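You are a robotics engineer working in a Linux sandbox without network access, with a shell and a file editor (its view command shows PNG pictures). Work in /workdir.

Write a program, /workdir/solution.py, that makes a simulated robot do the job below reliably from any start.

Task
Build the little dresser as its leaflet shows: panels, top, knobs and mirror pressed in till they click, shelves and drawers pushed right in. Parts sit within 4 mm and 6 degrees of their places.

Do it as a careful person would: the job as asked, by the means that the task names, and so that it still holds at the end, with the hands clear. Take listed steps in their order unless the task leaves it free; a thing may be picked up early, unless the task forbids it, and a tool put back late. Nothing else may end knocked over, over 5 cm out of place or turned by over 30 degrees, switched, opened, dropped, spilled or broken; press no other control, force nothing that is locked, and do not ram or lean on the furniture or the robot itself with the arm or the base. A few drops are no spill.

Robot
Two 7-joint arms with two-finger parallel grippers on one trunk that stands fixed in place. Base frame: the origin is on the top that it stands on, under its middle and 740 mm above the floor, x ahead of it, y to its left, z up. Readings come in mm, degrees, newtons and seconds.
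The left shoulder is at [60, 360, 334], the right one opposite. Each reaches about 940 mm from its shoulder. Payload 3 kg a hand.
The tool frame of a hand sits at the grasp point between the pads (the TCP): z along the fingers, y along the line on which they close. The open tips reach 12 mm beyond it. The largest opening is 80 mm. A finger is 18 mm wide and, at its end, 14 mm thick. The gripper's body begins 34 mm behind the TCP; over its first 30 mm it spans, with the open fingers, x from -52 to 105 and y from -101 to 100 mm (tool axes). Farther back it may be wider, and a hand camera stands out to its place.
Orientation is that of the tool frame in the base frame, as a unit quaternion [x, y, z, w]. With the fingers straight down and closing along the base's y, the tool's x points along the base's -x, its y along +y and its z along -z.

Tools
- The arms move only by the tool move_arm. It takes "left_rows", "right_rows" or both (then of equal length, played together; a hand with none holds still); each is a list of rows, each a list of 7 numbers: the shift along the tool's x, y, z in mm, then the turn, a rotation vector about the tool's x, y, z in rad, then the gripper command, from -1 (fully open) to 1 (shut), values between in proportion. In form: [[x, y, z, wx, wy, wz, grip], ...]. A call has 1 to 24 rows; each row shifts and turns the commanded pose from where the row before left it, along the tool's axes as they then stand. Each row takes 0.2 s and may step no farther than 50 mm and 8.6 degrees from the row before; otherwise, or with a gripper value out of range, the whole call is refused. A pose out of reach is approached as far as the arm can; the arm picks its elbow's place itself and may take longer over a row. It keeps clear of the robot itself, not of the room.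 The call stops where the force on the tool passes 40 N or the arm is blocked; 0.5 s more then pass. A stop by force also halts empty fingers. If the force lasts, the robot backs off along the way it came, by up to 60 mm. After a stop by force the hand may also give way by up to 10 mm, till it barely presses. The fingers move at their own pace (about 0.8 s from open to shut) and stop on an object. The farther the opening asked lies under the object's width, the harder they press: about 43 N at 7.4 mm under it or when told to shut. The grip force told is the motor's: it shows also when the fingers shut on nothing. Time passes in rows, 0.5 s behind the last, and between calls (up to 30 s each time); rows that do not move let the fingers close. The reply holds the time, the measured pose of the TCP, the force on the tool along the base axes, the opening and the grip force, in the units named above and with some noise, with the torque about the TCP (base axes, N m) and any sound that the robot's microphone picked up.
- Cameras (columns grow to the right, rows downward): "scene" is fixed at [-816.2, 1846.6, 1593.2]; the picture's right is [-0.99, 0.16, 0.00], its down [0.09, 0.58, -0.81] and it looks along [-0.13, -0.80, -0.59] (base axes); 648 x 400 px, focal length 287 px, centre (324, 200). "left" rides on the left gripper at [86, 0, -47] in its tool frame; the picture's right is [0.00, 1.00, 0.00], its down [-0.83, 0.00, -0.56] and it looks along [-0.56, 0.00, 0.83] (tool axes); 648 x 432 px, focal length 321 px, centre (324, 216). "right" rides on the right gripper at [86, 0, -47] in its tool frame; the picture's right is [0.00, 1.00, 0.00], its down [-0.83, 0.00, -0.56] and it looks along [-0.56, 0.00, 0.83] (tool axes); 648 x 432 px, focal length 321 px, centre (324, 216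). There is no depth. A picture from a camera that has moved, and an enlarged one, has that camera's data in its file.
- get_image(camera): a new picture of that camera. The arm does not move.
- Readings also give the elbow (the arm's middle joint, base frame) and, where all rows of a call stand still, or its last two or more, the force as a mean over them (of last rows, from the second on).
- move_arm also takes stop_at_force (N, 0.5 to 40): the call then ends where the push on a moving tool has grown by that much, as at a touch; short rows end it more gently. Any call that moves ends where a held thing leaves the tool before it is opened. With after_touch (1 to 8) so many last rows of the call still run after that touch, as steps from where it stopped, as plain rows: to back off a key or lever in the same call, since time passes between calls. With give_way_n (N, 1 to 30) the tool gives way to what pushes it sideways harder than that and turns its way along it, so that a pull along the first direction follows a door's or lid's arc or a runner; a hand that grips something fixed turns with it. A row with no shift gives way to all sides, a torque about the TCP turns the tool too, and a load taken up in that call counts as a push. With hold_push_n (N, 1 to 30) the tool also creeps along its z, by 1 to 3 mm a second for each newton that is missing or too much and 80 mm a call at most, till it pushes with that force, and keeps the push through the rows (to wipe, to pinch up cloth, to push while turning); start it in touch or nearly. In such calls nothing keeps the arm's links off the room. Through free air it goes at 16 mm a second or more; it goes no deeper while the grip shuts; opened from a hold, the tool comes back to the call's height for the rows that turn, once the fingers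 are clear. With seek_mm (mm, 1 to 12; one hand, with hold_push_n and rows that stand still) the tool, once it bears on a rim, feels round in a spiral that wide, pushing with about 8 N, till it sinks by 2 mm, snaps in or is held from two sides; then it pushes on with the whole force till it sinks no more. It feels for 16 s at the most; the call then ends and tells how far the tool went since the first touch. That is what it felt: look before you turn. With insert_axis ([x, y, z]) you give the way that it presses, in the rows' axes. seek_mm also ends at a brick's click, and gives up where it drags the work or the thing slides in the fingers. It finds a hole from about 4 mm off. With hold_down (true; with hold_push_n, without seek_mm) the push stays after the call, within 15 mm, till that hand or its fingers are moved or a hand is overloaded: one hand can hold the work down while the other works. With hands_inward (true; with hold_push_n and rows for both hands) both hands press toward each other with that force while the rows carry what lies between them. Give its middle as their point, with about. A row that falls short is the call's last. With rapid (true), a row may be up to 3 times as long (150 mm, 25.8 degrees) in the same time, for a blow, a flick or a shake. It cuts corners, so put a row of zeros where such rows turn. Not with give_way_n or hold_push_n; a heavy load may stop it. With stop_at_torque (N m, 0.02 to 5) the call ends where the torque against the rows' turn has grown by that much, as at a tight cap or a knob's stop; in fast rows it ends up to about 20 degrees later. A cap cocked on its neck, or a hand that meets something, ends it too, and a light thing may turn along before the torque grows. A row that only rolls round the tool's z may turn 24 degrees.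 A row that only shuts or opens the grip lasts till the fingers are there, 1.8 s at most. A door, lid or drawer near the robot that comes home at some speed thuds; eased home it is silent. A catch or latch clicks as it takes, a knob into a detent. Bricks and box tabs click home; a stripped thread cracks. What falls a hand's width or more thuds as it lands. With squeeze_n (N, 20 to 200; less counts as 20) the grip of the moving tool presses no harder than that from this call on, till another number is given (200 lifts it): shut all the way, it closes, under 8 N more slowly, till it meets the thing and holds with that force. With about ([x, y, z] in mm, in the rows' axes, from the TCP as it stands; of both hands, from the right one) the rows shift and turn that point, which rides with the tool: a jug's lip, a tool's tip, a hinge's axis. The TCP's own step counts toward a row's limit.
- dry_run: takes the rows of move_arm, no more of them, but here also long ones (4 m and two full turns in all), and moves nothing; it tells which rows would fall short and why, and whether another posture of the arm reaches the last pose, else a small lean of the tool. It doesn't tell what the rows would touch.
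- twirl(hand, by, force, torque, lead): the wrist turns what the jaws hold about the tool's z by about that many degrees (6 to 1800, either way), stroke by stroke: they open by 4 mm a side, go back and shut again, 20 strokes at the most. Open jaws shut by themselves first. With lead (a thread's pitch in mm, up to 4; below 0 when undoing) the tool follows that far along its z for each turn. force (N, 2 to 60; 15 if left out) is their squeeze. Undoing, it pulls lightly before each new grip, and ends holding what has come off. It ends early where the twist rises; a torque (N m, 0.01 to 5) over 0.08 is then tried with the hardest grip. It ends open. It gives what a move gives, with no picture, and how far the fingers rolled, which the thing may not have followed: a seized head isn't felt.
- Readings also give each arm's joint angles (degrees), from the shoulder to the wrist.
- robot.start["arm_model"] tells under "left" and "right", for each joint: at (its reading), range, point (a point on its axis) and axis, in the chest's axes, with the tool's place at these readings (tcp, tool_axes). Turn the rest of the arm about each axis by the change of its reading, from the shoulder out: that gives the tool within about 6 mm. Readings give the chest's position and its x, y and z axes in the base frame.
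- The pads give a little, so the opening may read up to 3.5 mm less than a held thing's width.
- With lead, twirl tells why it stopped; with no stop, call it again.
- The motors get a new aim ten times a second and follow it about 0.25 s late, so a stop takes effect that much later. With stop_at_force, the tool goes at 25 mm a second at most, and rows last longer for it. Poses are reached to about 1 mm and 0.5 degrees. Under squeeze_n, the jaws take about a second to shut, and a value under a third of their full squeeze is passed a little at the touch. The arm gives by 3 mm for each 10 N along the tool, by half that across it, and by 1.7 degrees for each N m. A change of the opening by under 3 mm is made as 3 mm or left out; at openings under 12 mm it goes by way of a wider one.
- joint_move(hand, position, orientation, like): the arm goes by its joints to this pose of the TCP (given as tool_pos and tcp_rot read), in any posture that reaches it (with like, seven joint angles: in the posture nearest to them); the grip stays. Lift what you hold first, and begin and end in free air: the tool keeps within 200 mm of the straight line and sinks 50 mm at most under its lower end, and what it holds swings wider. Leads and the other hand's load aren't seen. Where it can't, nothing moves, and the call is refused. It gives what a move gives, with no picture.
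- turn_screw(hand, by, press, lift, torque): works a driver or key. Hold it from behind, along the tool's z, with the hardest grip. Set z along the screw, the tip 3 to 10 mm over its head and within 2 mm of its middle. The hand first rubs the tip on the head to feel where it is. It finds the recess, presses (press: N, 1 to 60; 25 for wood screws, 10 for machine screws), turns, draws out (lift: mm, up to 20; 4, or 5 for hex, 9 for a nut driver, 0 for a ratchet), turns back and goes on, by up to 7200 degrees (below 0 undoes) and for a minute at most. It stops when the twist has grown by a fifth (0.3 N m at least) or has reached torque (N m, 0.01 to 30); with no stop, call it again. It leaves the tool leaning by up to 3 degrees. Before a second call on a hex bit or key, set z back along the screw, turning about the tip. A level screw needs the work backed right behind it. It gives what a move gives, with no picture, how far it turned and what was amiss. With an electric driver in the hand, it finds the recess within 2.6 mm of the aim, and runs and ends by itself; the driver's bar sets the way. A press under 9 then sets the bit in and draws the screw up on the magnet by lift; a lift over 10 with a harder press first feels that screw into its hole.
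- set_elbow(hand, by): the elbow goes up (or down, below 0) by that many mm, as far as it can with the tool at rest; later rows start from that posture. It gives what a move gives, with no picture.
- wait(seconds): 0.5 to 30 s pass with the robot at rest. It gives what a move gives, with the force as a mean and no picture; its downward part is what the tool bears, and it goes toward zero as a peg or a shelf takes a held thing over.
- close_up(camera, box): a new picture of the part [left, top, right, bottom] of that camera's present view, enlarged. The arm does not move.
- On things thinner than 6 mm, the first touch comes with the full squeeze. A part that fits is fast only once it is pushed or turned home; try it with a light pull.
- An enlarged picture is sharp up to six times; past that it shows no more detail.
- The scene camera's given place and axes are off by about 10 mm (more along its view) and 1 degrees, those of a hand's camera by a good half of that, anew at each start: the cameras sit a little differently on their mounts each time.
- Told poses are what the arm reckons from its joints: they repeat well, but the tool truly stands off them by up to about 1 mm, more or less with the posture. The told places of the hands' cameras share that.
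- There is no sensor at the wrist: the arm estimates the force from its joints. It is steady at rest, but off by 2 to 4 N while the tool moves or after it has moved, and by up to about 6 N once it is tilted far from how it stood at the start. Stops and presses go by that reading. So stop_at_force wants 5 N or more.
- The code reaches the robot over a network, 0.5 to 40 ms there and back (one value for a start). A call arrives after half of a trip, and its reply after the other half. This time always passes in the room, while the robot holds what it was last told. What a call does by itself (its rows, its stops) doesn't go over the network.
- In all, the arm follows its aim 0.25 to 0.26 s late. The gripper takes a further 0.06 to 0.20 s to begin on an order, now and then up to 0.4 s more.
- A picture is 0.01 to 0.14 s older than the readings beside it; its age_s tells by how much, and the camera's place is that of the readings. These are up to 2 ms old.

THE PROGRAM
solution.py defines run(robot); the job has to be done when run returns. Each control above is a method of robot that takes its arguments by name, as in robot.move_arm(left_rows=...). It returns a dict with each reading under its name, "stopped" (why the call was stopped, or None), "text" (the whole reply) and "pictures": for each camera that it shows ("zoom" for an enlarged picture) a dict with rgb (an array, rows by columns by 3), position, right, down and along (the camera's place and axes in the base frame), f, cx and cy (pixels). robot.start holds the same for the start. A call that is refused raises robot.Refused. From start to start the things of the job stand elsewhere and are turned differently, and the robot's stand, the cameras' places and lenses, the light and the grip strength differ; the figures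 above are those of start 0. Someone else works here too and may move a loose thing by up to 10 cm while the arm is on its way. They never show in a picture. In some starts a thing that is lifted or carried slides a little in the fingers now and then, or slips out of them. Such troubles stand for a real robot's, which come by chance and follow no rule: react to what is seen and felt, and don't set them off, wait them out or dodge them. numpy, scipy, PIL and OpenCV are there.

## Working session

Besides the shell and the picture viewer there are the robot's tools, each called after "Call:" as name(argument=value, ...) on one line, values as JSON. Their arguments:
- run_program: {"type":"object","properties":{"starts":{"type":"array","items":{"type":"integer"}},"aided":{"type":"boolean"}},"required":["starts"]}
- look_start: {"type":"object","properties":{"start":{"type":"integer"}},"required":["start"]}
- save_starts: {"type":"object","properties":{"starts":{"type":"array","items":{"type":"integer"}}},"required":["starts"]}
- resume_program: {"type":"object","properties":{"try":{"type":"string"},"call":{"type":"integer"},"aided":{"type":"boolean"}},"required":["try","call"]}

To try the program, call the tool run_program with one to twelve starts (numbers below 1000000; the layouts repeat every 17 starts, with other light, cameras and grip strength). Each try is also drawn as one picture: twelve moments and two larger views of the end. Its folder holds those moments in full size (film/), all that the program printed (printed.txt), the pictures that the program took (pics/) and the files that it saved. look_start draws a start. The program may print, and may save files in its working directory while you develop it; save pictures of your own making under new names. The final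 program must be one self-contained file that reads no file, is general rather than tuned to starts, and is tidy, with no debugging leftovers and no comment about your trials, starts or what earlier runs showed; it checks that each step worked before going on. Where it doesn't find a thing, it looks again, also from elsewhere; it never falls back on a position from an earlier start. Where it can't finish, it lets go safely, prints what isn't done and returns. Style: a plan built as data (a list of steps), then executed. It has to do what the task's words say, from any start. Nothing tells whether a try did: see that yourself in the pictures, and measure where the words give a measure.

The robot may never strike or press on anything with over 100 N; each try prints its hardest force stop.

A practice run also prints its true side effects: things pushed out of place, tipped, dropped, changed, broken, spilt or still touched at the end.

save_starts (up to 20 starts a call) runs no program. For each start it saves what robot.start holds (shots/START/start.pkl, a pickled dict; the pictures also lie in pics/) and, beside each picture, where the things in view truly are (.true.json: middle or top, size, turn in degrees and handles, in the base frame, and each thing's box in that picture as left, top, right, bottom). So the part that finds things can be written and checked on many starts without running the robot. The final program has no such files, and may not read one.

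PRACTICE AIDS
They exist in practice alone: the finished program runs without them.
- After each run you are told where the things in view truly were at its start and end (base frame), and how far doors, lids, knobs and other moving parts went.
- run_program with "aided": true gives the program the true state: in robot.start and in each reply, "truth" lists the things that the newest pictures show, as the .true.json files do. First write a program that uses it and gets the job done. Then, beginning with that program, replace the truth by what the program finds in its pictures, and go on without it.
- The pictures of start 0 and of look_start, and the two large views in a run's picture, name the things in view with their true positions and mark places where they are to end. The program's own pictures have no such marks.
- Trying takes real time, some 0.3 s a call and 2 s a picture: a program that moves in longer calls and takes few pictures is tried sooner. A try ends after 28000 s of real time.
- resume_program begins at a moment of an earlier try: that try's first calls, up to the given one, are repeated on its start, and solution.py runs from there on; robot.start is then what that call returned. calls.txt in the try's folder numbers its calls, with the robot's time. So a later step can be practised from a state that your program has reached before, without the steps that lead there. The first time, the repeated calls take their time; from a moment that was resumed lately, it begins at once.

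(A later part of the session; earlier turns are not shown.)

```bash
cd /workdir && ls && wc -l src/*.py && cat cfg.json && cat mk.sh
```

```text
M6.pkl
a.txt
am6.py
b.txt
c1.py
c2.py
cal.pkl
cal0.pkl
cal8.pkl
cfg.json
dbg.py
e1.py
e_data.py
exp.py
exp_tip.txt
k0.py
lg.sh
lib0.py
lib1.py
lib2.py
mk.sh
mkrooms.py
mont.py
o1.txt
o2.txt
off.py
ov.py
p.py
p1.py
p2.py
p3.py
p4.py
p5.py
p6.py
p7.py
p8.py
p9.py
pics
rooms
rs.sh
runs
s1.py
shots
sites0.pkl
sites8.pkl
sm.sh
solution.py
src
src_038
st.sh
start0
t1.py
t2.py
t3.py
t4.py
t5.py
t6.py
tab.py
tt.py
tw.py
v2.sh
vd.py
virt.py
vv.py
vw.py
x0.py
   148 src/edge.py
   317 src/hand.py
    88 src/head.py
   724 src/job.py
   197 src/kin.py
   146 src/kit.py
    10 src/main.py
   164 src/see.py
   282 src/stock.py
  2076 total
{"last":0}
cat src/head.py src/kit.py src/kin.py src/edge.py src/see.py src/hand.py src/stock.py $(ls src/job.py 2>/dev/null) x0.py e1.py > solution.py; python3 -c "import ast;ast.parse(open(\"solution.py\").read())"
```

```bash
cd /workdir && cat src/head.py src/kit.py src/kin.py
```

```text
import itertools
from collections import namedtuple
from contextlib import contextmanager, suppress

import cv2
import numpy as np
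from scipy import ndimage
from scipy.optimize import least_squares
from scipy.sparse.csgraph import dijkstra
from scipy.spatial.transform import Rotation as Rot


# ---------------------------------------------------------------- geometry

def unit(v):
    v = np.asarray(v, float)
    return v / np.linalg.norm(v, axis=-1, keepdims=True)


def pose(p=(0, 0, 0), R=np.eye(3)):
    T = np.eye(4)
    T[:3, :3], T[:3, 3] = R, p
    return T


def shift(x=0.0, y=0.0, z=0.0):
    return pose((x, y, z))


def turn(axis, degrees):
    return pose(R=Rot.from_euler(axis, degrees, degrees=True).as_matrix())


def twist(v):
    """The pose of a shift (mm) and a rotation vector (degrees)."""
    return pose(v[:3], Rot.from_rotvec(v[3:6], degrees=True).as_matrix())


def untwist(T):
    return np.r_[T[:3, 3], Rot.from_matrix(T[:3, :3]).as_rotvec(degrees=True)]


def apply(T, points):
    return np.asarray(points, float) @ T[:3, :3].T + T[:3, 3]


inv = np.linalg.inv
HERE, DOWN = np.eye(4), turn("y", 180)


def level(T):
    """The place on the table under a frame, headed like its x axis."""
    return shift(*T[:2, 3]) @ turn("z", np.degrees(np.arctan2(T[1, 0], T[0, 0])))


def apart(A, B):
    return np.linalg.norm((A - B)[:3, 3])


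def between(A, B, step=30.0, angle=8.0):
    """The poses after A up to B, in even steps of at most step mm and angle degrees."""
    spin = Rot.from_matrix(A[:3, :3].T @ B[:3, :3]).as_rotvec()
    d = B[:3, 3] - A[:3, 3]
    n = int(max(1, np.ceil(np.linalg.norm(d) / step), np.ceil(np.degrees(np.linalg.norm(spin)) / angle)))
    return [pose(A[:3, 3] + d * k / n, A[:3, :3] @ Rot.from_rotvec(spin * k / n).as_matrix()) for k in range(1, n + 1)]


def trace(poses, step=30.0, angle=8.0):
    """A polyline of poses, filled in."""
    return [poses[0]] + [T for A, B in zip(poses, poses[1:]) for T in between(A, B, step, angle)]


def carried(Ts, points):
    """The points as they lie in each of the frames Ts."""
    Ts = np.asarray(Ts)
    return points @ Ts[:, :3, :3].transpose(0, 2, 1) + Ts[:, None, :3, 3]


class Trouble(Exception):
    """Something did not go as planned."""


class Cramped(Trouble):
    """There is no room for what has to be done."""


class Unreachable(Trouble):
    """An arm does not get to a pose."""


# ---------------------------------------------------------------- the parts
# Each part goes into its seat along its own -z. The dresser's frame is the plinth's: y to the back, z up.

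class Shape:
    """A part as boxes (for hiding and for clearance) and as points on its visible edges.

    A round part is turned about its z; its edges are those seen from the side of its x."""

    def __init__(self, round=False):
        self.round = round
        self.boxes, self.points, self.tangents = np.empty((0, 2, 3)), np.empty((0, 3)), np.empty((0, 3))

    @property
    def middle(self):
        return (self.boxes[:, 0].min(0) + self.boxes[:, 1].max(0)) / 2

    @property
    def half(self):
        return self.boxes[:, 1].max(0) - self.middle

    def solid(self, x, y, z):
        self.boxes = np.vstack([self.boxes, [np.sort([x, y, z]).T]])
        return self

    def line(self, a, b, trim=0.5):
        a, b = np.array(a, float), np.array(b, float)
        length = np.linalg.norm(b - a)
        n = int(np.clip(1.6 * np.sqrt(length), 2, 30))
        along = np.linspace(trim, length - trim, n + 2)[1:-1, None]
        self.points = np.vstack([self.points, a + along * unit(b - a)])
        self.tangents = np.vstack([self.tangents, np.tile(unit(b - a), (n, 1))])
        return self

    def lines(self, x, y, z, trim=0.5):
        """Parallel edges: one of x, y, z is a tuple (their span), the others are numbers or lists of numbers."""
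        choices = [[v] if isinstance(v, tuple) else [(c, c) for c in np.atleast_1d(v)] for v in (x, y, z)]
        for spans in itertools.product(*choices):
            self.line(*np.transpose(spans), trim)
        return self

    def frame(self, x, y, z, trim=0.5):
        """The sides of rectangles: two of x, y, z are tuples."""
        for k in [k for k, v in enumerate((x, y, z)) if isinstance(v, tuple)]:
            self.lines(*[list(v) if i == k else v for i, v in enumerate((x, y, z))], trim)
        return self

    def ring(self, centre, u, v, n=24):
        a = np.linspace(0, 2 * np.pi, n, endpoint=False)[:, None]
        self.points = np.vstack([self.points, centre + np.cos(a) * u + np.sin(a) * v])
        self.tangents = np.vstack([self.tangents, unit(np.cos(a) * v - np.sin(a) * u)])
        return self

    def add(self, other, T):
        """Joins another shape, placed at T with its axes parallel to these."""
        self.boxes = np.vstack([self.boxes, np.sort(apply(T, other.boxes), 1)])
        if other.round == self.round:
            self.points = np.vstack([self.points, apply(T, other.points)])
            self.tangents = np.vstack([self.tangents, other.tangents @ T[:3, :3].T])
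        return self

    def skin(self, spacing):
        """Points on the faces of the boxes."""
        out = []
        for lo, hi in self.boxes:
            grid = np.array(list(itertools.product(*[np.linspace(a, b, 1 + int(np.ceil((b - a) / spacing))) for a, b in zip(lo, hi)])))
            out.append(grid[(np.isclose(grid, lo) | np.isclose(grid, hi)).any(1)])
        return np.vstack(out)


def span(half):
    return -half, half


def panel(half, foot, head):
    s = Shape().solid(span(half), span(2.5), (0, 122)).solid(span(foot), span(2.5), (-9, 0)).solid(span(head), span(2.5), (122, 128))
    s.lines([-half, half], [-2.5, 2.5], (0, 122)).lines([-half, half], span(2.5), [0, 122])
    s.lines((-half, -head), [-2.5, 2.5], 122).lines((head, half), [-2.5, 2.5], 122).lines([-head, head], span(2.5), 122)
    return s.lines([-head, head], [-2.5, 2.5], (122, 127.5)).frame(span(head - 1.2), span(1.3), 130, 0.2)


def side_panel():
    s = panel(44, 35, 16)
    for low, high, edge in ((4, 7, 7), (35.5, 38.5, 35.5), (43.3, 46.3, 46.3), (77.5, 80.5, 77.5), (85.3, 88.3, 88.3)):
        s.solid(span(44), span(6.5), (low, high)).lines(span(44), [-6.5, 6.5], edge)
        s.lines([-44, 44], (2.5, 6.5), edge).lines([-44, 44], (-6.5, -2.5), edge)
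    return s


def drawer():
    s = Shape().solid(span(61), (0, 37), (-5, 0)).solid(span(51.5), (0, 3), (-88.9, -5)).solid(span(51.5), (0, 33), (-88.9, -85.5))
    s.solid((48.5, 51.5), (0, 33), (-88.9, -5)).solid((-51.5, -48.5), (0, 33), (-88.9, -5))
    s.frame(span(61), (0, 37), [-5, 0], 2).lines([-61, 61], 37, (-5, 0)).lines([-51.5, 51.5], 0, (-85.5, -5))
    s.lines([-51.5, -48.5, 48.5, 51.5], 33, (-85.5, -5)).lines(span(48.5), 33, [-85.5, -88.9]).frame(span(48.5), 3, (-85.5, -5))
    return s.ring((0, 18.5, 0), (3.3, 0, 0), (0, 3.3, 0), 16)


def top():
    s = Shape().solid(span(68), span(54), (0, 12)).solid(span(23), (14, 34), (12, 28))
    for sign in (-1, 1):
        s.solid((65 * sign, 68 * sign), span(54), (12, 22)).solid(span(68), (51 * sign, 54 * sign), (12, 22))
    s.frame(span(68), span(54), [0, 22], 6).frame(span(65), span(51), [12, 22], 4).lines([-23, 23], [14, 34], (12, 28))
    return s.frame(span(23), (14, 34), [12, 28]).frame(span(15.3), (21.2, 26.8), 28)


def mirror():
    s = Shape().solid(span(15), span(2.5), (-12, 0)).solid(span(20), span(3), (0, 10)).lines(span(20), [-3, 3], 0).lines([-20, 20], span(3), 0)
    for a in np.radians([12, 28, 45, 62, 78]):
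        s.solid(span(39.5 * np.cos(a)), span(3), (47.5 - 39.5 * np.sin(a), 47.5 + 39.5 * np.sin(a)))
    for sign, (y, radius) in itertools.product((-1, 1), ((3, 36), (2, 39.6))):
        s.ring((0, sign * y, 47.5), (radius, 0, 0), (0, 0, radius), 40)
    return s


def knob():
    s = Shape(round=True).solid(span(2.6), span(2.6), (-7.7, 0)).solid(span(5.3), span(5.3), (0, 13.5))
    s.solid(span(7.2), span(3), (0.3, 12)).solid(span(3), span(7.2), (0.3, 12))
    for radius, z, n in ((7.5, 0, 24), (6.45, 13.5, 24), (1.9, -8, 12)):
        s.ring((0, 0, z), (radius, 0, 0), (0, radius, 0), n)
    for _ in range(3):
        s.lines(0, [-7.9, 7.9], (1, 11.5), 0).lines(0, [-2.9, 2.9], (-5, 0), 0)
    return s


def leaflet():
    """A board that leans back along y, on a stand."""
    s = Shape()
    for k in range(28):
        s.solid(span(210), (5.57 * k - 100, 97 - 1.4 * k), (9.5 * k, 9.5 * k + 9.5))
    return s


PLINTH = Shape().solid(span(68), span(54), (0, 18)).frame(span(68), span(54), [0, 18], 6).frame(span(45.3), (41.2, 46.8), 18)
PLINTH.frame((56.2, 61.8), (-38.3, 32.3), 18).frame((-61.8, -56.2), (-38.3, 32.3), 18)
BACK, SIDE, TOP, DRAWER, MIRROR, LEAFLET = panel(61.5, 45, 20), side_panel(), top(), drawer(), mirror(), leaflet()
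SHELF = Shape().solid(span(56), span(2), (0, 88)).frame(span(56), [-2, 2], (0, 88), 3)
SHELF.lines([-56, 56], span(2), [3, 85]).lines([-53, 53], span(2), 88)
KNOB = knob()
LEAFLET_FACE = Shape().solid(span(1), span(1), span(1)).lines(span(210), -97, 5.5).lines(span(210), 55.4, 265.5)
LEAFLET_FACE.line((-210, -97, 5.5), (-210, 55.4, 265.5)).line((210, -97, 5.5), (210, 55.4, 265.5))
FINGER = Shape().solid(span(9.6), (-0.3, 15), (-12, 12.5)).solid(span(11.5), (-0.3, 27), (-40, -9))
COLUMN = Shape().solid(span(50), span(62), (0, 400)).solid((-140, 62), span(50), (0, 400))
GRIPPER = Shape().solid((-53, 30), span(101), (-100, -34)).solid((30, 110), span(15), (-80, -42)).solid(span(50), span(50), (-300, -100))
PANEL_BLOCK = Shape().solid(span(66), span(118), (0, 19)).frame(span(66), span(118), [0, 19], 6)
KNOB_BLOCK = Shape().solid(span(20), span(72), (0, 17)).frame(span(20), span(72), [0, 17], 5)


# ---------------------------------------------------------------- arms, and the room round them

class Arm:
    """Kinematics of one arm, from the screw axes that the robot tells."""

    def __init__(self, model, chest_pos, chest_axes):
        A, o = np.array(chest_axes, float).T, np.array(chest_pos, float)
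        self.at = np.radians(model["at"])
        self.lo, self.hi = np.radians(model["range"]).T
        self.hi[3] = np.radians(164)
        self.points = np.array(model["point"]) @ A.T + o
        self.axes = unit(np.array(model["axis"]) @ A.T)
        self.home = pose(A @ model["tcp"] + o, Rot.from_matrix(A @ np.array(model["tool_axes"]).T).as_matrix())
        self.K = np.array([np.cross(np.eye(3), a) for a in self.axes])
        self.KK = self.K @ self.K
        self.forearm = np.sign(self.axes[4] @ (self.points[4] - self.points[3]))
        x, y, z = self.points[0]
        self.column = np.array([[x - 30, y, 30, 105]] + [[x, y, h, 70] for h in np.linspace(120, z - 50, 4)])

    def chain(self, q):
        """For postures q (n, 7): the tool poses, and the points and axes of the joints."""
        n = len(q)
        R, t = np.tile(np.eye(3), (n, 1, 1)), np.zeros((n, 3))
        points, axes = np.empty((n, 7, 3)), np.empty((n, 7, 3))
        s, c = np.sin(q - self.at), 1 - np.cos(q - self.at)
        for j in range(7):
            points[:, j], axes[:, j] = R @ self.points[j] + t, R @ self.axes[j]
            R = R @ (np.eye(3) + s[:, j, None, None] * self.K[j] + c[:, j, None, None] * self.KK[j])
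            t = points[:, j] - R @ self.points[j]
        T = np.tile(np.eye(4), (n, 1, 1))
        T[:, :3, :3], T[:, :3, 3] = R @ self.home[:3, :3], R @ self.home[:3, 3] + t
        return T, points, axes

    def solve(self, goal, q, steps=30, centre=0.0):
        """Damped least squares from the postures q to the poses goal; centre pulls off the joint limits."""
        q = np.array(q, float)
        mid, half = (self.hi + self.lo) / 2, (self.hi - self.lo) / 2
        for i in range(steps + 1):
            T, points, axes = self.chain(q)
            turn = Rot.from_matrix(goal[..., :3, :3] @ T[:, :3, :3].transpose(0, 2, 1)).as_rotvec()
            err = np.hstack([(goal[..., :3, 3] - T[:, :3, 3]) / 300, turn])
            size = np.linalg.norm(err, axis=1, keepdims=True)
            if i == steps or (not centre and size.max() < 1e-3):
                return q, size[:, 0] < 4e-3
            J = np.concatenate([np.cross(axes, T[:, None, :3, 3] - points) / 300, axes], 2)
            inverse = np.linalg.solve(J.transpose(0, 2, 1) @ J + (1e-3 + 0.02 * size[..., None]) * np.eye(6), J.transpose(0, 2, 1))
            dq = (err[:, None] @ inverse)[:, 0]
            if centre and i < steps - 5:
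                pull = -centre * ((q - mid) / half) ** 7
                dq += pull - (pull[:, None] @ J @ inverse)[:, 0]
            dq /= np.maximum(1, np.abs(dq).max(1, keepdims=True) / 0.5)
            q = np.clip(q + dq, self.lo, self.hi)

    def slack(self, q):
        """Degrees left to the nearest joint limit."""
        return np.degrees(np.minimum(q - self.lo, self.hi - q).min(-1))

    def links(self, q):
        """The tool poses, and balls (x, y, z, radius) round the upper arm, the forearm and the wrist."""
        T, p, a = self.chain(q)
        shoulder, elbow, wrist, fore = p[:, 0], p[:, 3], p[:, 4], self.forearm * a[:, 4]
        tool = lambda back: T[:, :3, 3] - back * T[:, :3, 2]
        upper = [(shoulder + k * a[:, 1], 68) for k in (-60, 60)] + [(shoulder + k * (p[:, 2] - shoulder), 65) for k in (0.35, 0.6, 0.85)]
        lower = [(elbow + k * a[:, 3], 66) for k in (-55, 55)] + [(wrist - 280 * fore, 64), (wrist - 200 * fore, 64)]
        lower += [(wrist - k * fore + side * a[:, 5], 40) for k in (140, 75) for side in (-72, 72)]
        end = [(wrist + k * a[:, 5], 54) for k in (-72, 0, 72)] + [((wrist + tool(207)) / 2, 52), (tool(190), 50), (tool(240), 50)]
        return T, *(np.stack([np.c_[c, np.full(len(c), r)] for c, r in balls], 1) for balls in (upper, lower, end))


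def finger_balls(opening):
    """Balls (x, y, z, radius) round the two fingers, in the tool's frame."""
    one = [(x, y, z, 3.5) for x in (-6.5, -2, 2, 6.5) for y in (3, 7, 11.5) for z in (9.5, 5, 0, -5) if abs(x) > 3 or y > 10 or z > 9]
    one += [(x, y, z, 6) for x in (-5, 5) for y, z in ((12, -10), (15, -16), (19, -23), (21, -30), (7, -29))]
    return np.array([(x, sign * (y + opening / 2), z, r) for x, y, z, r in one for sign in (-1, 1)])


HAND_BALLS = np.array(
    [(x, y, -43, 12) for x in (-11, 11) for y in np.linspace(-92, 92, 15)]
    + [(0, y, z, r) for y in np.linspace(-78, 78, 7) for z, r in ((-62, 28), (-86, 30))]
    + [(-42, y, z, 14) for y in (-14, 0, 14) for z in (-49, -66)]
    + [(x, y, z, 13) for x, z in ((93, -53), (100, -63), (84, -58), (90, -70)) for y in (-5, 5)]
    + [(x, 0, -60 - 0.42 * (90 - x), 11) for x in (45, 58, 71)]
    + [(0, 0, -125, 49), (0, 0, -155, 49), (44, 44, -118, 32), (44, -44, -118, 32), (0, 75, -110, 28), (0, -75, -110, 28)])


ROUGH_BALLS = np.array([(0, y, -8, 22) for y in (-40, -14, 14, 40)] + [(0, y, -64, 38) for y in (-74, -25, 25, 74)]
                       + [(-38, 0, -58, 27), (90, 0, -61, 24), (55, 0, -75, 22), (0, 0, -135, 52), (20, 50, -118, 48), (20, -50, -118, 48)])
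MAST = np.array([(-90, 0, z, 45) for z in range(40, 850, 60)] + [(-90, 0, 880, 90)])


def placed(Ts, balls):
    return np.concatenate([carried(Ts, balls[:, :3]), np.tile(balls[:, 3:], (len(Ts), 1, 1))], 2)


def ball_gap(a, b):
    """For each set of balls in a, the least distance to the balls b."""
    d = np.linalg.norm(a[..., :, None, :3] - b[..., None, :, :3], axis=-1) - a[..., :, None, 3] - b[..., None, :, 3]
    return d.min((-1, -2), initial=np.inf)


class Thing:
    """Something on the table. With a parent (another thing, or a hand) it rides along with that."""

    def __init__(self, name, shape, T=None, parent=None):
        self.name, self.shape, self.local, self.parent = name, shape, T, parent
        self.fitted = self.astray = False

    @property
    def T(self):
        return self.local if self.parent is None else self.parent.T @ self.local

    @property
    def root(self):
        return self.parent.root if isinstance(self.parent, Thing) else self

    def rides_on(self, other):
        return other is self or other is self.parent or isinstance(self.parent, Thing) and self.parent.rides_on(other)

    def put(self, T, parent=None):
        self.local, self.parent = T if parent is None else inv(parent.T) @ T, parent


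class Room:
    """What the arms have to keep clear of: the table, known things, and a distance field of unknown clutter."""

    CORNER, CELL, CELLS = np.array([0.0, -750, 0]), 5.0, (156, 400, 40)

    def __init__(self):
        self.things = [Thing("wall", Shape().solid((770, 900), span(2000), (0, 2000)), np.eye(4)),
                       Thing("side wall", Shape().solid(span(2000), (-200, 0), (0, 2000)), shift(y=-610))]
        self.clutter, self.remote, self.tall = np.full(self.CELLS, 200.0), np.zeros(self.CELLS[:2]), True

    def chart_clutter(self, views, kit):
        """Notes how far from the kit's places all lies that is neither bare table nor a known thing. Specks among the kit are sheen."""
        chart = Chart(views, self.CORNER[:2], (self.CORNER + self.CELL * np.array(self.CELLS))[:2], self.CELL, self.bodies()[2:])
        covered = ndimage.binary_opening(np.maximum(chart.footprints("wood", (0,)), chart.footprints("wood", (10,))) < 0.1, np.ones((2, 2)))
        remote = np.min([np.hypot(chart.x - x, chart.y - y) for x, y in kit], 0)
        bulky = ndimage.binary_dilation(ndimage.binary_opening(covered, np.ones((9, 9))), iterations=7)
        self.remote = remote * (covered & (bulky | (remote > 135)))
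        self.assume(True)

    def assume(self, tall):
        """Takes the clutter to be the taller the farther it is from the kit; near the kit either tall or low."""
        self.tall = tall
        height = np.clip(0.42 * self.remote - 40 * (not tall), 70 if tall else 33, 180) * (self.remote > 0)
        self.clutter = ndimage.distance_transform_edt(height[..., None] <= self.CELL * np.arange(self.CELLS[2]), self.CELL) - self.CELL

    def is_clutter(self, points):
        return self.gap(np.c_[points, np.zeros(len(points))][:, None], [], lift=50) < 3

    def bodies(self, skip=()):
        """(shape, pose) of all things that do not ride on one of skip."""
        return [(t.shape, t.T) for t in self.things if not any(t.rides_on(s) for s in skip)]

    def riders(self, base):
        """(shape, pose in the frame of base) of all that rides on base, a thing or a hand."""
        back = inv(base.T)
        return [(t.shape, back @ t.T) for t in self.things if t.rides_on(base)]

    def corners(self, base):
        """The corners of the box round a thing and what is fitted to it."""
        boxes = self.whole(base).boxes
        return apply(base.T, list(itertools.product(*zip(boxes[:, 0].min(0), boxes[:, 1].max(0)))))

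    def whole(self, base):
        """One shape of a thing and all that is fitted to it."""
        shape = Shape(base.shape.round)
        for part, T in self.riders(base):
            shape.add(part, T)
        return shape

    def ground(self, skip):
        """A function that tells, for points on the table, how far they lie from what stands on it."""
        x, y = np.meshgrid(*[self.CORNER[k] + self.CELL * np.arange(self.CELLS[k]) for k in (0, 1)], indexing="ij")
        spare = self.gap(np.stack([x, y, 0 * x + 8, 0 * x], -1).reshape(-1, 1, 4), self.bodies(skip), lift=50).reshape(x.shape)
        return lambda points: ndimage.map_coordinates(spare, np.moveaxis((points - self.CORNER)[..., :2] / self.CELL, -1, 0), order=1, cval=-1)

    def gap(self, balls, bodies, floor=True, lift=0.0):
        """For each set of balls (n, m, 4), the least distance to the bodies, the clutter and the table (taken lift lower)."""
        centres, radii = balls[..., :3], balls[..., 3]
        least = np.full(radii.shape, 45.0)
        if floor:
            cell = np.rint((centres - self.CORNER) / self.CELL).astype(int)
            kept = np.clip(cell, 0, np.array(self.CELLS) - 1)
            beyond = self.CELL * np.linalg.norm(cell - kept, axis=-1)
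            least = np.minimum(least, np.minimum(centres[..., 2] + lift, np.hypot(self.clutter[tuple(np.moveaxis(kept, -1, 0))], beyond)) - radii)
        for shape, T in bodies:
            local = (centres - T[:3, 3]) @ T[:3, :3]
            outside = np.maximum(shape.boxes[:, 0].min(0) - local, local - shape.boxes[:, 1].max(0)).max(-1) - radii
            near = outside < least
            if near.any():
                d = np.maximum(shape.boxes[:, 0] - local[near][:, None], local[near][:, None] - shape.boxes[:, 1])
                d = np.linalg.norm(np.maximum(d, 0), axis=2) + np.minimum(d.max(2), 0)
                least[near] = np.minimum(least[near], d.min(1) - radii[near])
        return least.min(-1, initial=45.0)
```

```bash
cd /workdir && cat src/edge.py src/see.py
```

```text
def hidden(eye, points, things):
    """Which points lie behind a box of things, a list of (shape, pose), as seen from eye."""
    out = np.zeros(len(points), bool)
    for shape, T in things:
        e = apply(inv(T), eye)
        d = (apply(inv(T), points) - e)[:, None] + 1e-9
        t0, t1 = (shape.boxes[:, 0] + 0.12 - e) / d, (shape.boxes[:, 1] - 0.12 - e) / d
        near, far = np.minimum(t0, t1).max(2), np.maximum(t0, t1).min(2)
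        out |= ((near < far) & (near < 1) & (far > 0)).any(1)
    return out


def told_pose(picture):
    return pose(picture["position"], Rot.from_matrix(np.array([picture[k] for k in ("right", "down", "along")]).T).as_matrix())


class View:
    """One picture. told is its camera's pose by the arm's readings, and mount the true pose in that frame."""

    def __init__(self, picture, told, mount=np.eye(4), blinds=(), tint=None):
        self.told, self.T = told, told @ mount
        self.f, self.centre = picture["f"], np.array([picture["cx"], picture["cy"]]) - 0.5
        self.rgb, self.blinds, self.tint = np.asarray(picture["rgb"]), list(blinds), tint
        self.size = np.array(self.rgb.shape[1::-1])
        self.tone = cv2.GaussianBlur(np.log(self.rgb.astype(np.float32) + 25), (0, 0), 0.8)

    def remount(self, mount):
        self.T = self.told @ mount

    def project(self, points, T=None):
        p = apply(inv(self.T if T is None else T), points)
        return self.centre + self.f * p[..., :2] / np.maximum(p[..., 2:], 1)

    def meets(self, pixels, z):
        """The points at height z that pixels show."""
        rays = (pixels - self.centre) / self.f @ self.T[:3, :2].T + self.T[:3, 2]
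        return self.T[:3, 3] + rays * (z - self.T[2, 3]) / rays[..., 2:]

    def inside(self, pixels, border=3):
        return ((pixels > border) & (pixels < self.size - 1 - np.array(border))).all(-1)

    def edges(self, pixels, normals, reach):
        """Edge strength (0 to 1) at the peaks across each point, in half pixels, and the peaks' offsets."""
        steps = np.arange(-2 * reach - 3, 2 * reach + 4) / 2
        across = pixels[:, None] + steps[:, None] * normals[:, None]
        tangent = (normals[:, ::-1] * (1, -1))[:, None]
        tone = sum(cv2.remap(self.tone, (across + s * tangent).astype(np.float32), None, cv2.INTER_LINEAR,
                             borderMode=cv2.BORDER_REPLICATE) for s in (-3, -1.5, 0, 1.5, 3)) / 5
        g = np.linalg.norm(tone[:, 4:] - tone[:, :-4], axis=2)
        before, here, after = g[:, :-2], g[:, 1:-1], g[:, 2:]
        strength = np.where((here > before) & (here >= after), here ** 2 / (here ** 2 + 0.07 ** 2), 0)
        return strength, steps[3:-3] + np.clip(0.25 * (before - after) / np.minimum(before - 2 * here + after, -1e-9), -0.25, 0.25)


def outline(shape, T, view, others, pivot=np.eye(4)):
    """The edge points of a shape that a view shows: indices, pixels, normals, and pixels per unit of twist."""
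    eye = view.T[:3, 3]
    facing = turn("z", np.degrees(np.arctan2(*apply(inv(T), eye)[1::-1]))) if shape.round else HERE
    points = apply(facing, shape.points)
    world = apply(T, points)
    pixels = view.project(world)
    along = view.project(world + 0.1 * shape.tangents @ (T @ facing)[:3, :3].T) - pixels
    seen = np.flatnonzero(view.inside(pixels) & (np.linalg.norm(along, axis=1) > 0.02 * view.f / np.linalg.norm(world - eye, axis=1)))
    seen = seen[~hidden(eye, world[seen], [(shape, T @ facing), *others, *view.blinds])]
    normals = unit(along[seen])[:, ::-1] * (-1, 1)
    moved = [view.project(apply(T @ pivot @ twist(0.01 * e) @ inv(pivot), points[seen])) - pixels[seen] for e in np.eye(6)]
    return seen, pixels[seen], normals, 100 * (np.array(moved) * normals).sum(2).T


class Fit:
    """The pose near T at which a shape's edges lie on those of the views.

    spread gives the doubt about T along and about the axes of pivot, a frame on the shape (mm, degrees; 0 is certain).
    score is the share of the visible edges that were found, weight the same but less where those are few,
    and proof how many were found beyond what chance gives."""

    def __init__(self, shape, T, views, spread, others=(), pivot=np.eye(4)):
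        self.shape, self.T, self.views, self.others, self.pivot = shape, T, views, list(others), pivot
        self.spread = np.array(spread, float)
        self.score, self.weight, self.proof, self.matches = 0.0, 0.0, 0.0, []
        self.offset = np.zeros(6)
        if self.search():
            for width in (2.5, 1.5, 1.0, 0.7):
                self.refine(width)

    def advance(self, step):
        self.offset = self.offset + step
        self.T = self.T @ self.pivot @ twist(step * self.spread) @ inv(self.pivot)

    def search(self):
        """Cross-entropy search for the twist that brings most edge points onto edges."""
        lines = [(view, *outline(self.shape, self.T, view, self.others, self.pivot)[1:]) for view in self.views]
        lines = [line for line in lines if len(line[1])]
        if sum(len(line[1]) for line in lines) < 12:
            return False
        J = np.vstack([line[3] for line in lines]) * self.spread
        reach = int(np.clip(2.5 * np.percentile(np.linalg.norm(J, axis=1), 90), 4, 90))
        peaks = np.vstack([view.edges(pixels, normals, reach)[0] for view, pixels, normals, _ in lines]).astype(np.float32)
        rng = np.random.default_rng(0)
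        tries, step = rng.normal(size=(3000, 6)), 0.5
        for _ in range(7):
            blur = max(0.7, 0.12 * step * reach)
            field = np.max([np.roll(peaks, k, 1) * np.exp(-k * k / 8 / blur ** 2) for k in range(-int(4 * blur), int(4 * blur) + 1)], 0)
            column = np.clip(np.rint(2 * (tries @ J.T + reach)).astype(int), 0, 4 * reach)
            gain = field[np.arange(len(J)), column].mean(1) - 0.004 * (tries ** 2 * (self.spread > 0)).sum(1)
            best = tries[np.argsort(-gain)[:25]]
            tries = np.vstack([best, np.repeat(best, 30, 0) + step * rng.normal(size=(750, 6)) * rng.uniform(0, 1, (750, 6))])
            step *= 0.6
        self.advance(best[0])
        return True

    def refine(self, width):
        """A robust least squares step to the nearest edges."""
        self.matches, rows = [], []
        for view in self.views:
            seen, pixels, normals, J = outline(self.shape, self.T, view, self.others, self.pivot)
            if len(seen):
                strength, at = view.edges(pixels, normals, 5)
                merit = strength * np.exp(-0.5 * (at / (1.5 * width)) ** 2)
                k = np.arange(len(seen)), merit.argmax(1)
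                self.matches.append((view, self.shape.points[seen], pixels + at[k][:, None] * normals, normals, merit[k]))
                rows.append(np.c_[J * self.spread, at[k], merit[k]])
        if not rows:
            return
        rows = np.vstack(rows)
        J, gap, merit, step = rows[:, :6], rows[:, 6], rows[:, 7], np.zeros(6)
        for _ in range(4):
            w = 0.5 * merit / (1 + ((gap - J @ step) / width) ** 2)
            H = J.T @ (J * w[:, None]) + np.eye(6)
            step = np.linalg.solve(H, J.T @ (w * gap) - self.offset)
        self.advance(step)
        self.score, self.weight, self.proof = merit.mean(), merit.sum() / (len(merit) + 15), (merit - 0.45).sum()


def calibrate(fits, T):
    """From fits of one part that rests on the table at about T: the true pose of the camera in its told frame, and of the part."""
    matches = [m for fit in fits for m in fit.matches]
    moved = lambda x: shift(*T[:3, 3]) @ twist(x) @ shift(*-T[:3, 3]) @ T

    def misfit(x):
        gaps = [((view.project(apply(moved(x[6:12]), points), view.told @ twist(x[:6]) @ twist(wobble)) - pixels) * normals).sum(1) * merit
                for wobble, (view, points, pixels, normals, merit) in zip(x[12:].reshape(-1, 6), matches)]
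        gaps = np.concatenate(gaps)
        return np.r_[gaps / (1 + gaps ** 2) ** 0.25, x / prior]

    prior = np.r_[[10] * 3, [1] * 3, 50, 50, 0.3, 0.05, 0.05, 20, np.tile([0.3] * 3 + [0.05] * 3, len(matches))]
    x = least_squares(misfit, np.zeros(len(prior)), x_scale=prior).x
    return twist(x[:6]), moved(x[6:12])


# ---------------------------------------------------------------- finding things by their colour

def chroma(rgb):
    """Logarithms of red over green, of blue over green, and of green."""
    r, g, b = np.moveaxis(np.log(cv2.GaussianBlur(np.asarray(rgb, np.float32), (0, 0), 0.7) + 4), -1, 0)
    return np.dstack([r - g, b - g, g])


def table_tint(views):
    """The chroma of the table's wood, which fills most of these views."""
    c = np.vstack([chroma(view.rgb)[::4, ::4].reshape(-1, 3) for view in views])
    c = c[(c[:, 0] - c[:, 1] > 0.25) & (c[:, 1] < -0.1) & (c[:, 2] > 3.8)]
    return np.median(c, 0)


def colours(view):
    """How much each pixel is of each colour (0 to 1), judged against the table's wood."""
    red, blue, light = np.moveaxis(chroma(view.rgb) - view.tint, -1, 0)
    warm = red + 0.5 * blue
    over = lambda value, level, soft: np.clip(0.5 + (value - level) / soft, 0, 1).astype(np.float32)
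    pale, cold = over(blue - 0.1 * light, 0.12, 0.06), over(blue - warm, 0.42, 0.1)
    return {"wood": over(-np.abs(warm), -0.05, 0.03) * (1 - pale) * over(blue, -0.17, 0.06),
            "brown": over(warm, 0.055, 0.04) * over(-warm, -0.24, 0.1) * over(-blue, -0.24, 0.08) * over(blue, -0.2, 0.1),
            "white": pale * (1 - cold) * over(-np.abs(warm + 0.01), -0.07, 0.04) * over(light, -0.7, 0.3),
            "grey": pale,
            "blue": cold,
            "pink": over(warm, 0.24, 0.1) * over(blue, 0.15, 0.1),
            "gold": over(-blue, 0.16, 0.1) * over(-warm, -0.08, 0.06)}


def silhouettes(view, bodies, border):
    """The pixels that the bodies cover, with a border (mm) round them."""
    mask = np.zeros(view.rgb.shape[:2], np.uint8)
    for shape, T in bodies:
        for box in shape.boxes:
            corners = apply(T, list(itertools.product(*(box + [[-border], [border]]).T)))
            if apply(inv(view.T), corners)[:, 2].max() > 20:
                cv2.fillConvexPoly(mask, cv2.convexHull(view.project(corners).clip(-9000, 9000).astype(np.int32)), 1)
    return mask > 0


class Chart:
    """The table from above, in square cells, as several views show it. The bodies known pass for bare table."""

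    def __init__(self, views, low, high, cell, known=()):
        self.views, self.cell = views, cell
        self.x, self.y = np.meshgrid(*[np.arange(a, b, cell) for a, b in zip(low, high)], indexing="ij")
        self.steep = np.array([(1 + ((self.x - x) ** 2 + (self.y - y) ** 2) / z ** 2) ** -6 for x, y, z in (v.T[:3, 3] for v in views)])
        self.colours = [colours(view) for view in views]
        for view, shares in zip(views, self.colours):
            explained, blind = silhouettes(view, known, 4), silhouettes(view, view.blinds, 3)
            for name, share in shares.items():
                share[explained], share[blind] = 0.7 * (name == "wood"), np.nan

    def layer(self, names, z):
        """For each view, how much the cells at height z show of these colours; not a number where it does not see them."""
        layers = []
        for view, shares in zip(self.views, self.colours):
            pixels = view.project(np.dstack([self.x, self.y, np.full(self.x.shape, z)])).astype(np.float32)
            share = sum(shares[name] for name in names.split()).clip(0, 1)
            layers.append(cv2.remap(share, pixels, None, cv2.INTER_LINEAR, borderValue=float("nan")))
        return np.array(layers)

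    def vote(self, layers):
        """The mean of the views, the steep ones counting most; a half where none sees."""
        weights = np.where(np.isnan(layers), 0, self.steep)
        return ((weights * np.nan_to_num(layers)).sum(0) + 0.001) / (weights.sum(0) + 0.002)

    def footprints(self, names, heights):
        """From 1 where the column over a cell has these colours to -1 where it has not."""
        return 2 * np.min([self.vote(self.layer(names, z)) for z in heights], 0).astype(np.float32) - 1

    def match(self, patterns, yaws, count):
        """The best places (score, pose) for patterns: each colours, heights, and rectangles (x span, y span, sign) drawn in order."""
        patterns = [(self.footprints(names, heights), boxes) for names, heights, boxes in patterns]
        reach = int(max(np.hypot(np.abs(x).max(), np.abs(y).max()) for _, boxes in patterns for x, y, _ in boxes) / self.cell) + 1
        u, v = self.cell * np.mgrid[-reach:reach + 1, -reach:reach + 1]
        best, turned = np.full(self.x.shape, -1.0), np.zeros(self.x.shape)
        for yaw in yaws:
            c, s = np.cos(np.radians(yaw)), np.sin(np.radians(yaw))
            score = 0
            for chart, boxes in patterns:
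                kernel = np.zeros(u.shape, np.float32)
                for (x0, x1), (y0, y1), weight in boxes:
                    kernel[(c * u + s * v >= x0) & (c * u + s * v < x1) & (c * v - s * u >= y0) & (c * v - s * u < y1)] = weight
                for part in (kernel > 0, kernel < 0):
                    kernel[part] /= np.abs(kernel[part]).sum()
                score = score + cv2.filter2D(chart, -1, kernel / np.abs(kernel).sum(), borderType=cv2.BORDER_CONSTANT) / len(patterns)
            turned[score > best] = yaw
            best = np.maximum(best, score)
        peaks = np.argwhere(best == ndimage.maximum_filter(best, reach + 1))
        peaks = sorted(map(tuple, peaks), key=lambda k: -best[k])[:count]
        return [(best[k], shift(self.x[k], self.y[k]) @ turn("z", turned[k])) for k in peaks]


def patch(x, y, rim=12.0):
    """The pattern of a rectangle with something else round it."""
    return [((x[0] - rim, x[1] + rim), (y[0] - rim, y[1] + rim), -1), (x, y, 1)]



# ---------------------------------------------------------------- finding a part in any attitude

def strays(view, names, alike):
    """How much each pixel is of these colours, and the pixels of them that the bodies alike do not explain."""
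    shares = colours(view)
    share = sum(shares[name] for name in names.split()).clip(0, 1)
    stray = (share > 0.5) & ~silhouettes(view, alike + view.blinds, 4)
    return share, cv2.morphologyEx(stray.astype(np.uint8), cv2.MORPH_OPEN, np.ones((3, 3)))


def patches(view, names, alike, radius, is_clutter):
    """(share, line of sight) for the places where stray pixels fill some of a disc of this radius, but for those on clutter."""
    stray, size = strays(view, names, alike)[1].astype(np.float32), radius * view.f / view.T[2, 3]
    pixels = np.argwhere(stray)
    stray[tuple(pixels[is_clutter(view.meets(pixels[:, ::-1], 10))].T)] = 0
    share = cv2.GaussianBlur(stray, (0, 0), 0.5 * size)
    peaks = np.argwhere((share == ndimage.maximum_filter(share, int(2 * size))) & (share > 0.04))
    return [(share[v, u], np.array([view.meets((u, v), z) for z in (0, 130)])) for v, u in peaks]


def guesses(shape, names, views, alike, others, ends, chains=10):
    """Poses, between two points or so, in which a shape lies on pixels of its colours and covers the stray ones."""
    rng, middle, half = np.random.default_rng(0), shape.middle, shape.half
    points = rng.permutation(shape.skin(half.max() / 4) - middle)[:60]
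    clues = []
    for view in views:
        share, stray = strays(view, names, alike)
        share = cv2.GaussianBlur(np.maximum(share, 0.4 * silhouettes(view, others + view.blinds, 0)).astype(np.float32), (0, 0), 2)
        pixels = rng.permutation(np.argwhere(stray)[:, ::-1])[:60]
        clues.append((view, np.pad(share, 1, constant_values=0.3), np.c_[(pixels - view.centre) / view.f, np.ones(len(pixels))] @ view.T[:3, :3].T))

    def merit(Ts):
        world = carried(Ts, points)
        total = np.minimum(world[..., 2].min(1) + 1, 0) / 20
        for view, share, rays in clues:
            u, v = np.moveaxis(np.clip(view.project(world) + 1.5, 0, view.size + 1).astype(int), -1, 0)
            eye, along = (view.T[:3, 3] - Ts[:, :3, 3])[:, None] @ Ts[:, :3, :3], rays @ Ts[:, :3, :3] + 1e-9
            t0, t1 = (-half - 1 - eye) / along, (half + 1 - eye) / along
            total += (share[v, u].mean(1) + (np.minimum(t0, t1).max(2) < np.maximum(t0, t1).min(2)).sum(1) / max(len(rays), 1)) / len(clues)
        return total

    def scattered(Ts, size):
        steps = size * rng.normal(size=(len(Ts), 6)) * rng.uniform(size=(len(Ts), 6))
        Ts = Ts.copy()
        Ts[:, :3, 3] += steps[:, :3] * (half.max() / 2 + 8)
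        Ts[:, :3, :3] = Ts[:, :3, :3] @ Rot.from_rotvec(0.8 * steps[:, 3:]).as_matrix()
        return Ts

    found = []
    for _ in range(chains):
        Ts = np.tile(HERE, (500, 1, 1))
        Ts[:, :3, :3], Ts[:, :3, 3] = Rot.from_quat(rng.normal(size=(500, 4))).as_matrix(), rng.permutation(np.linspace(*ends, 500))
        for size in np.geomspace(1, 0.05, 16):
            best = Ts[np.argsort(-merit(Ts))[:8]]
            Ts = np.vstack([best, scattered(np.repeat(best, 25, 0), size)])
        found.append(best[0])
    kept = []
    for T in np.array(found)[np.argsort(-merit(np.array(found)))]:
        if not any(apart(T, other) < 6 and np.abs(np.diag(inv(other) @ T)).min() > 0.99 for other in kept):
            kept.append(T)
    return [T @ flip @ shift(*-middle) for T in kept[:5] for flip in (HERE, turn("x", 180), DOWN, turn("z", 180))]
```

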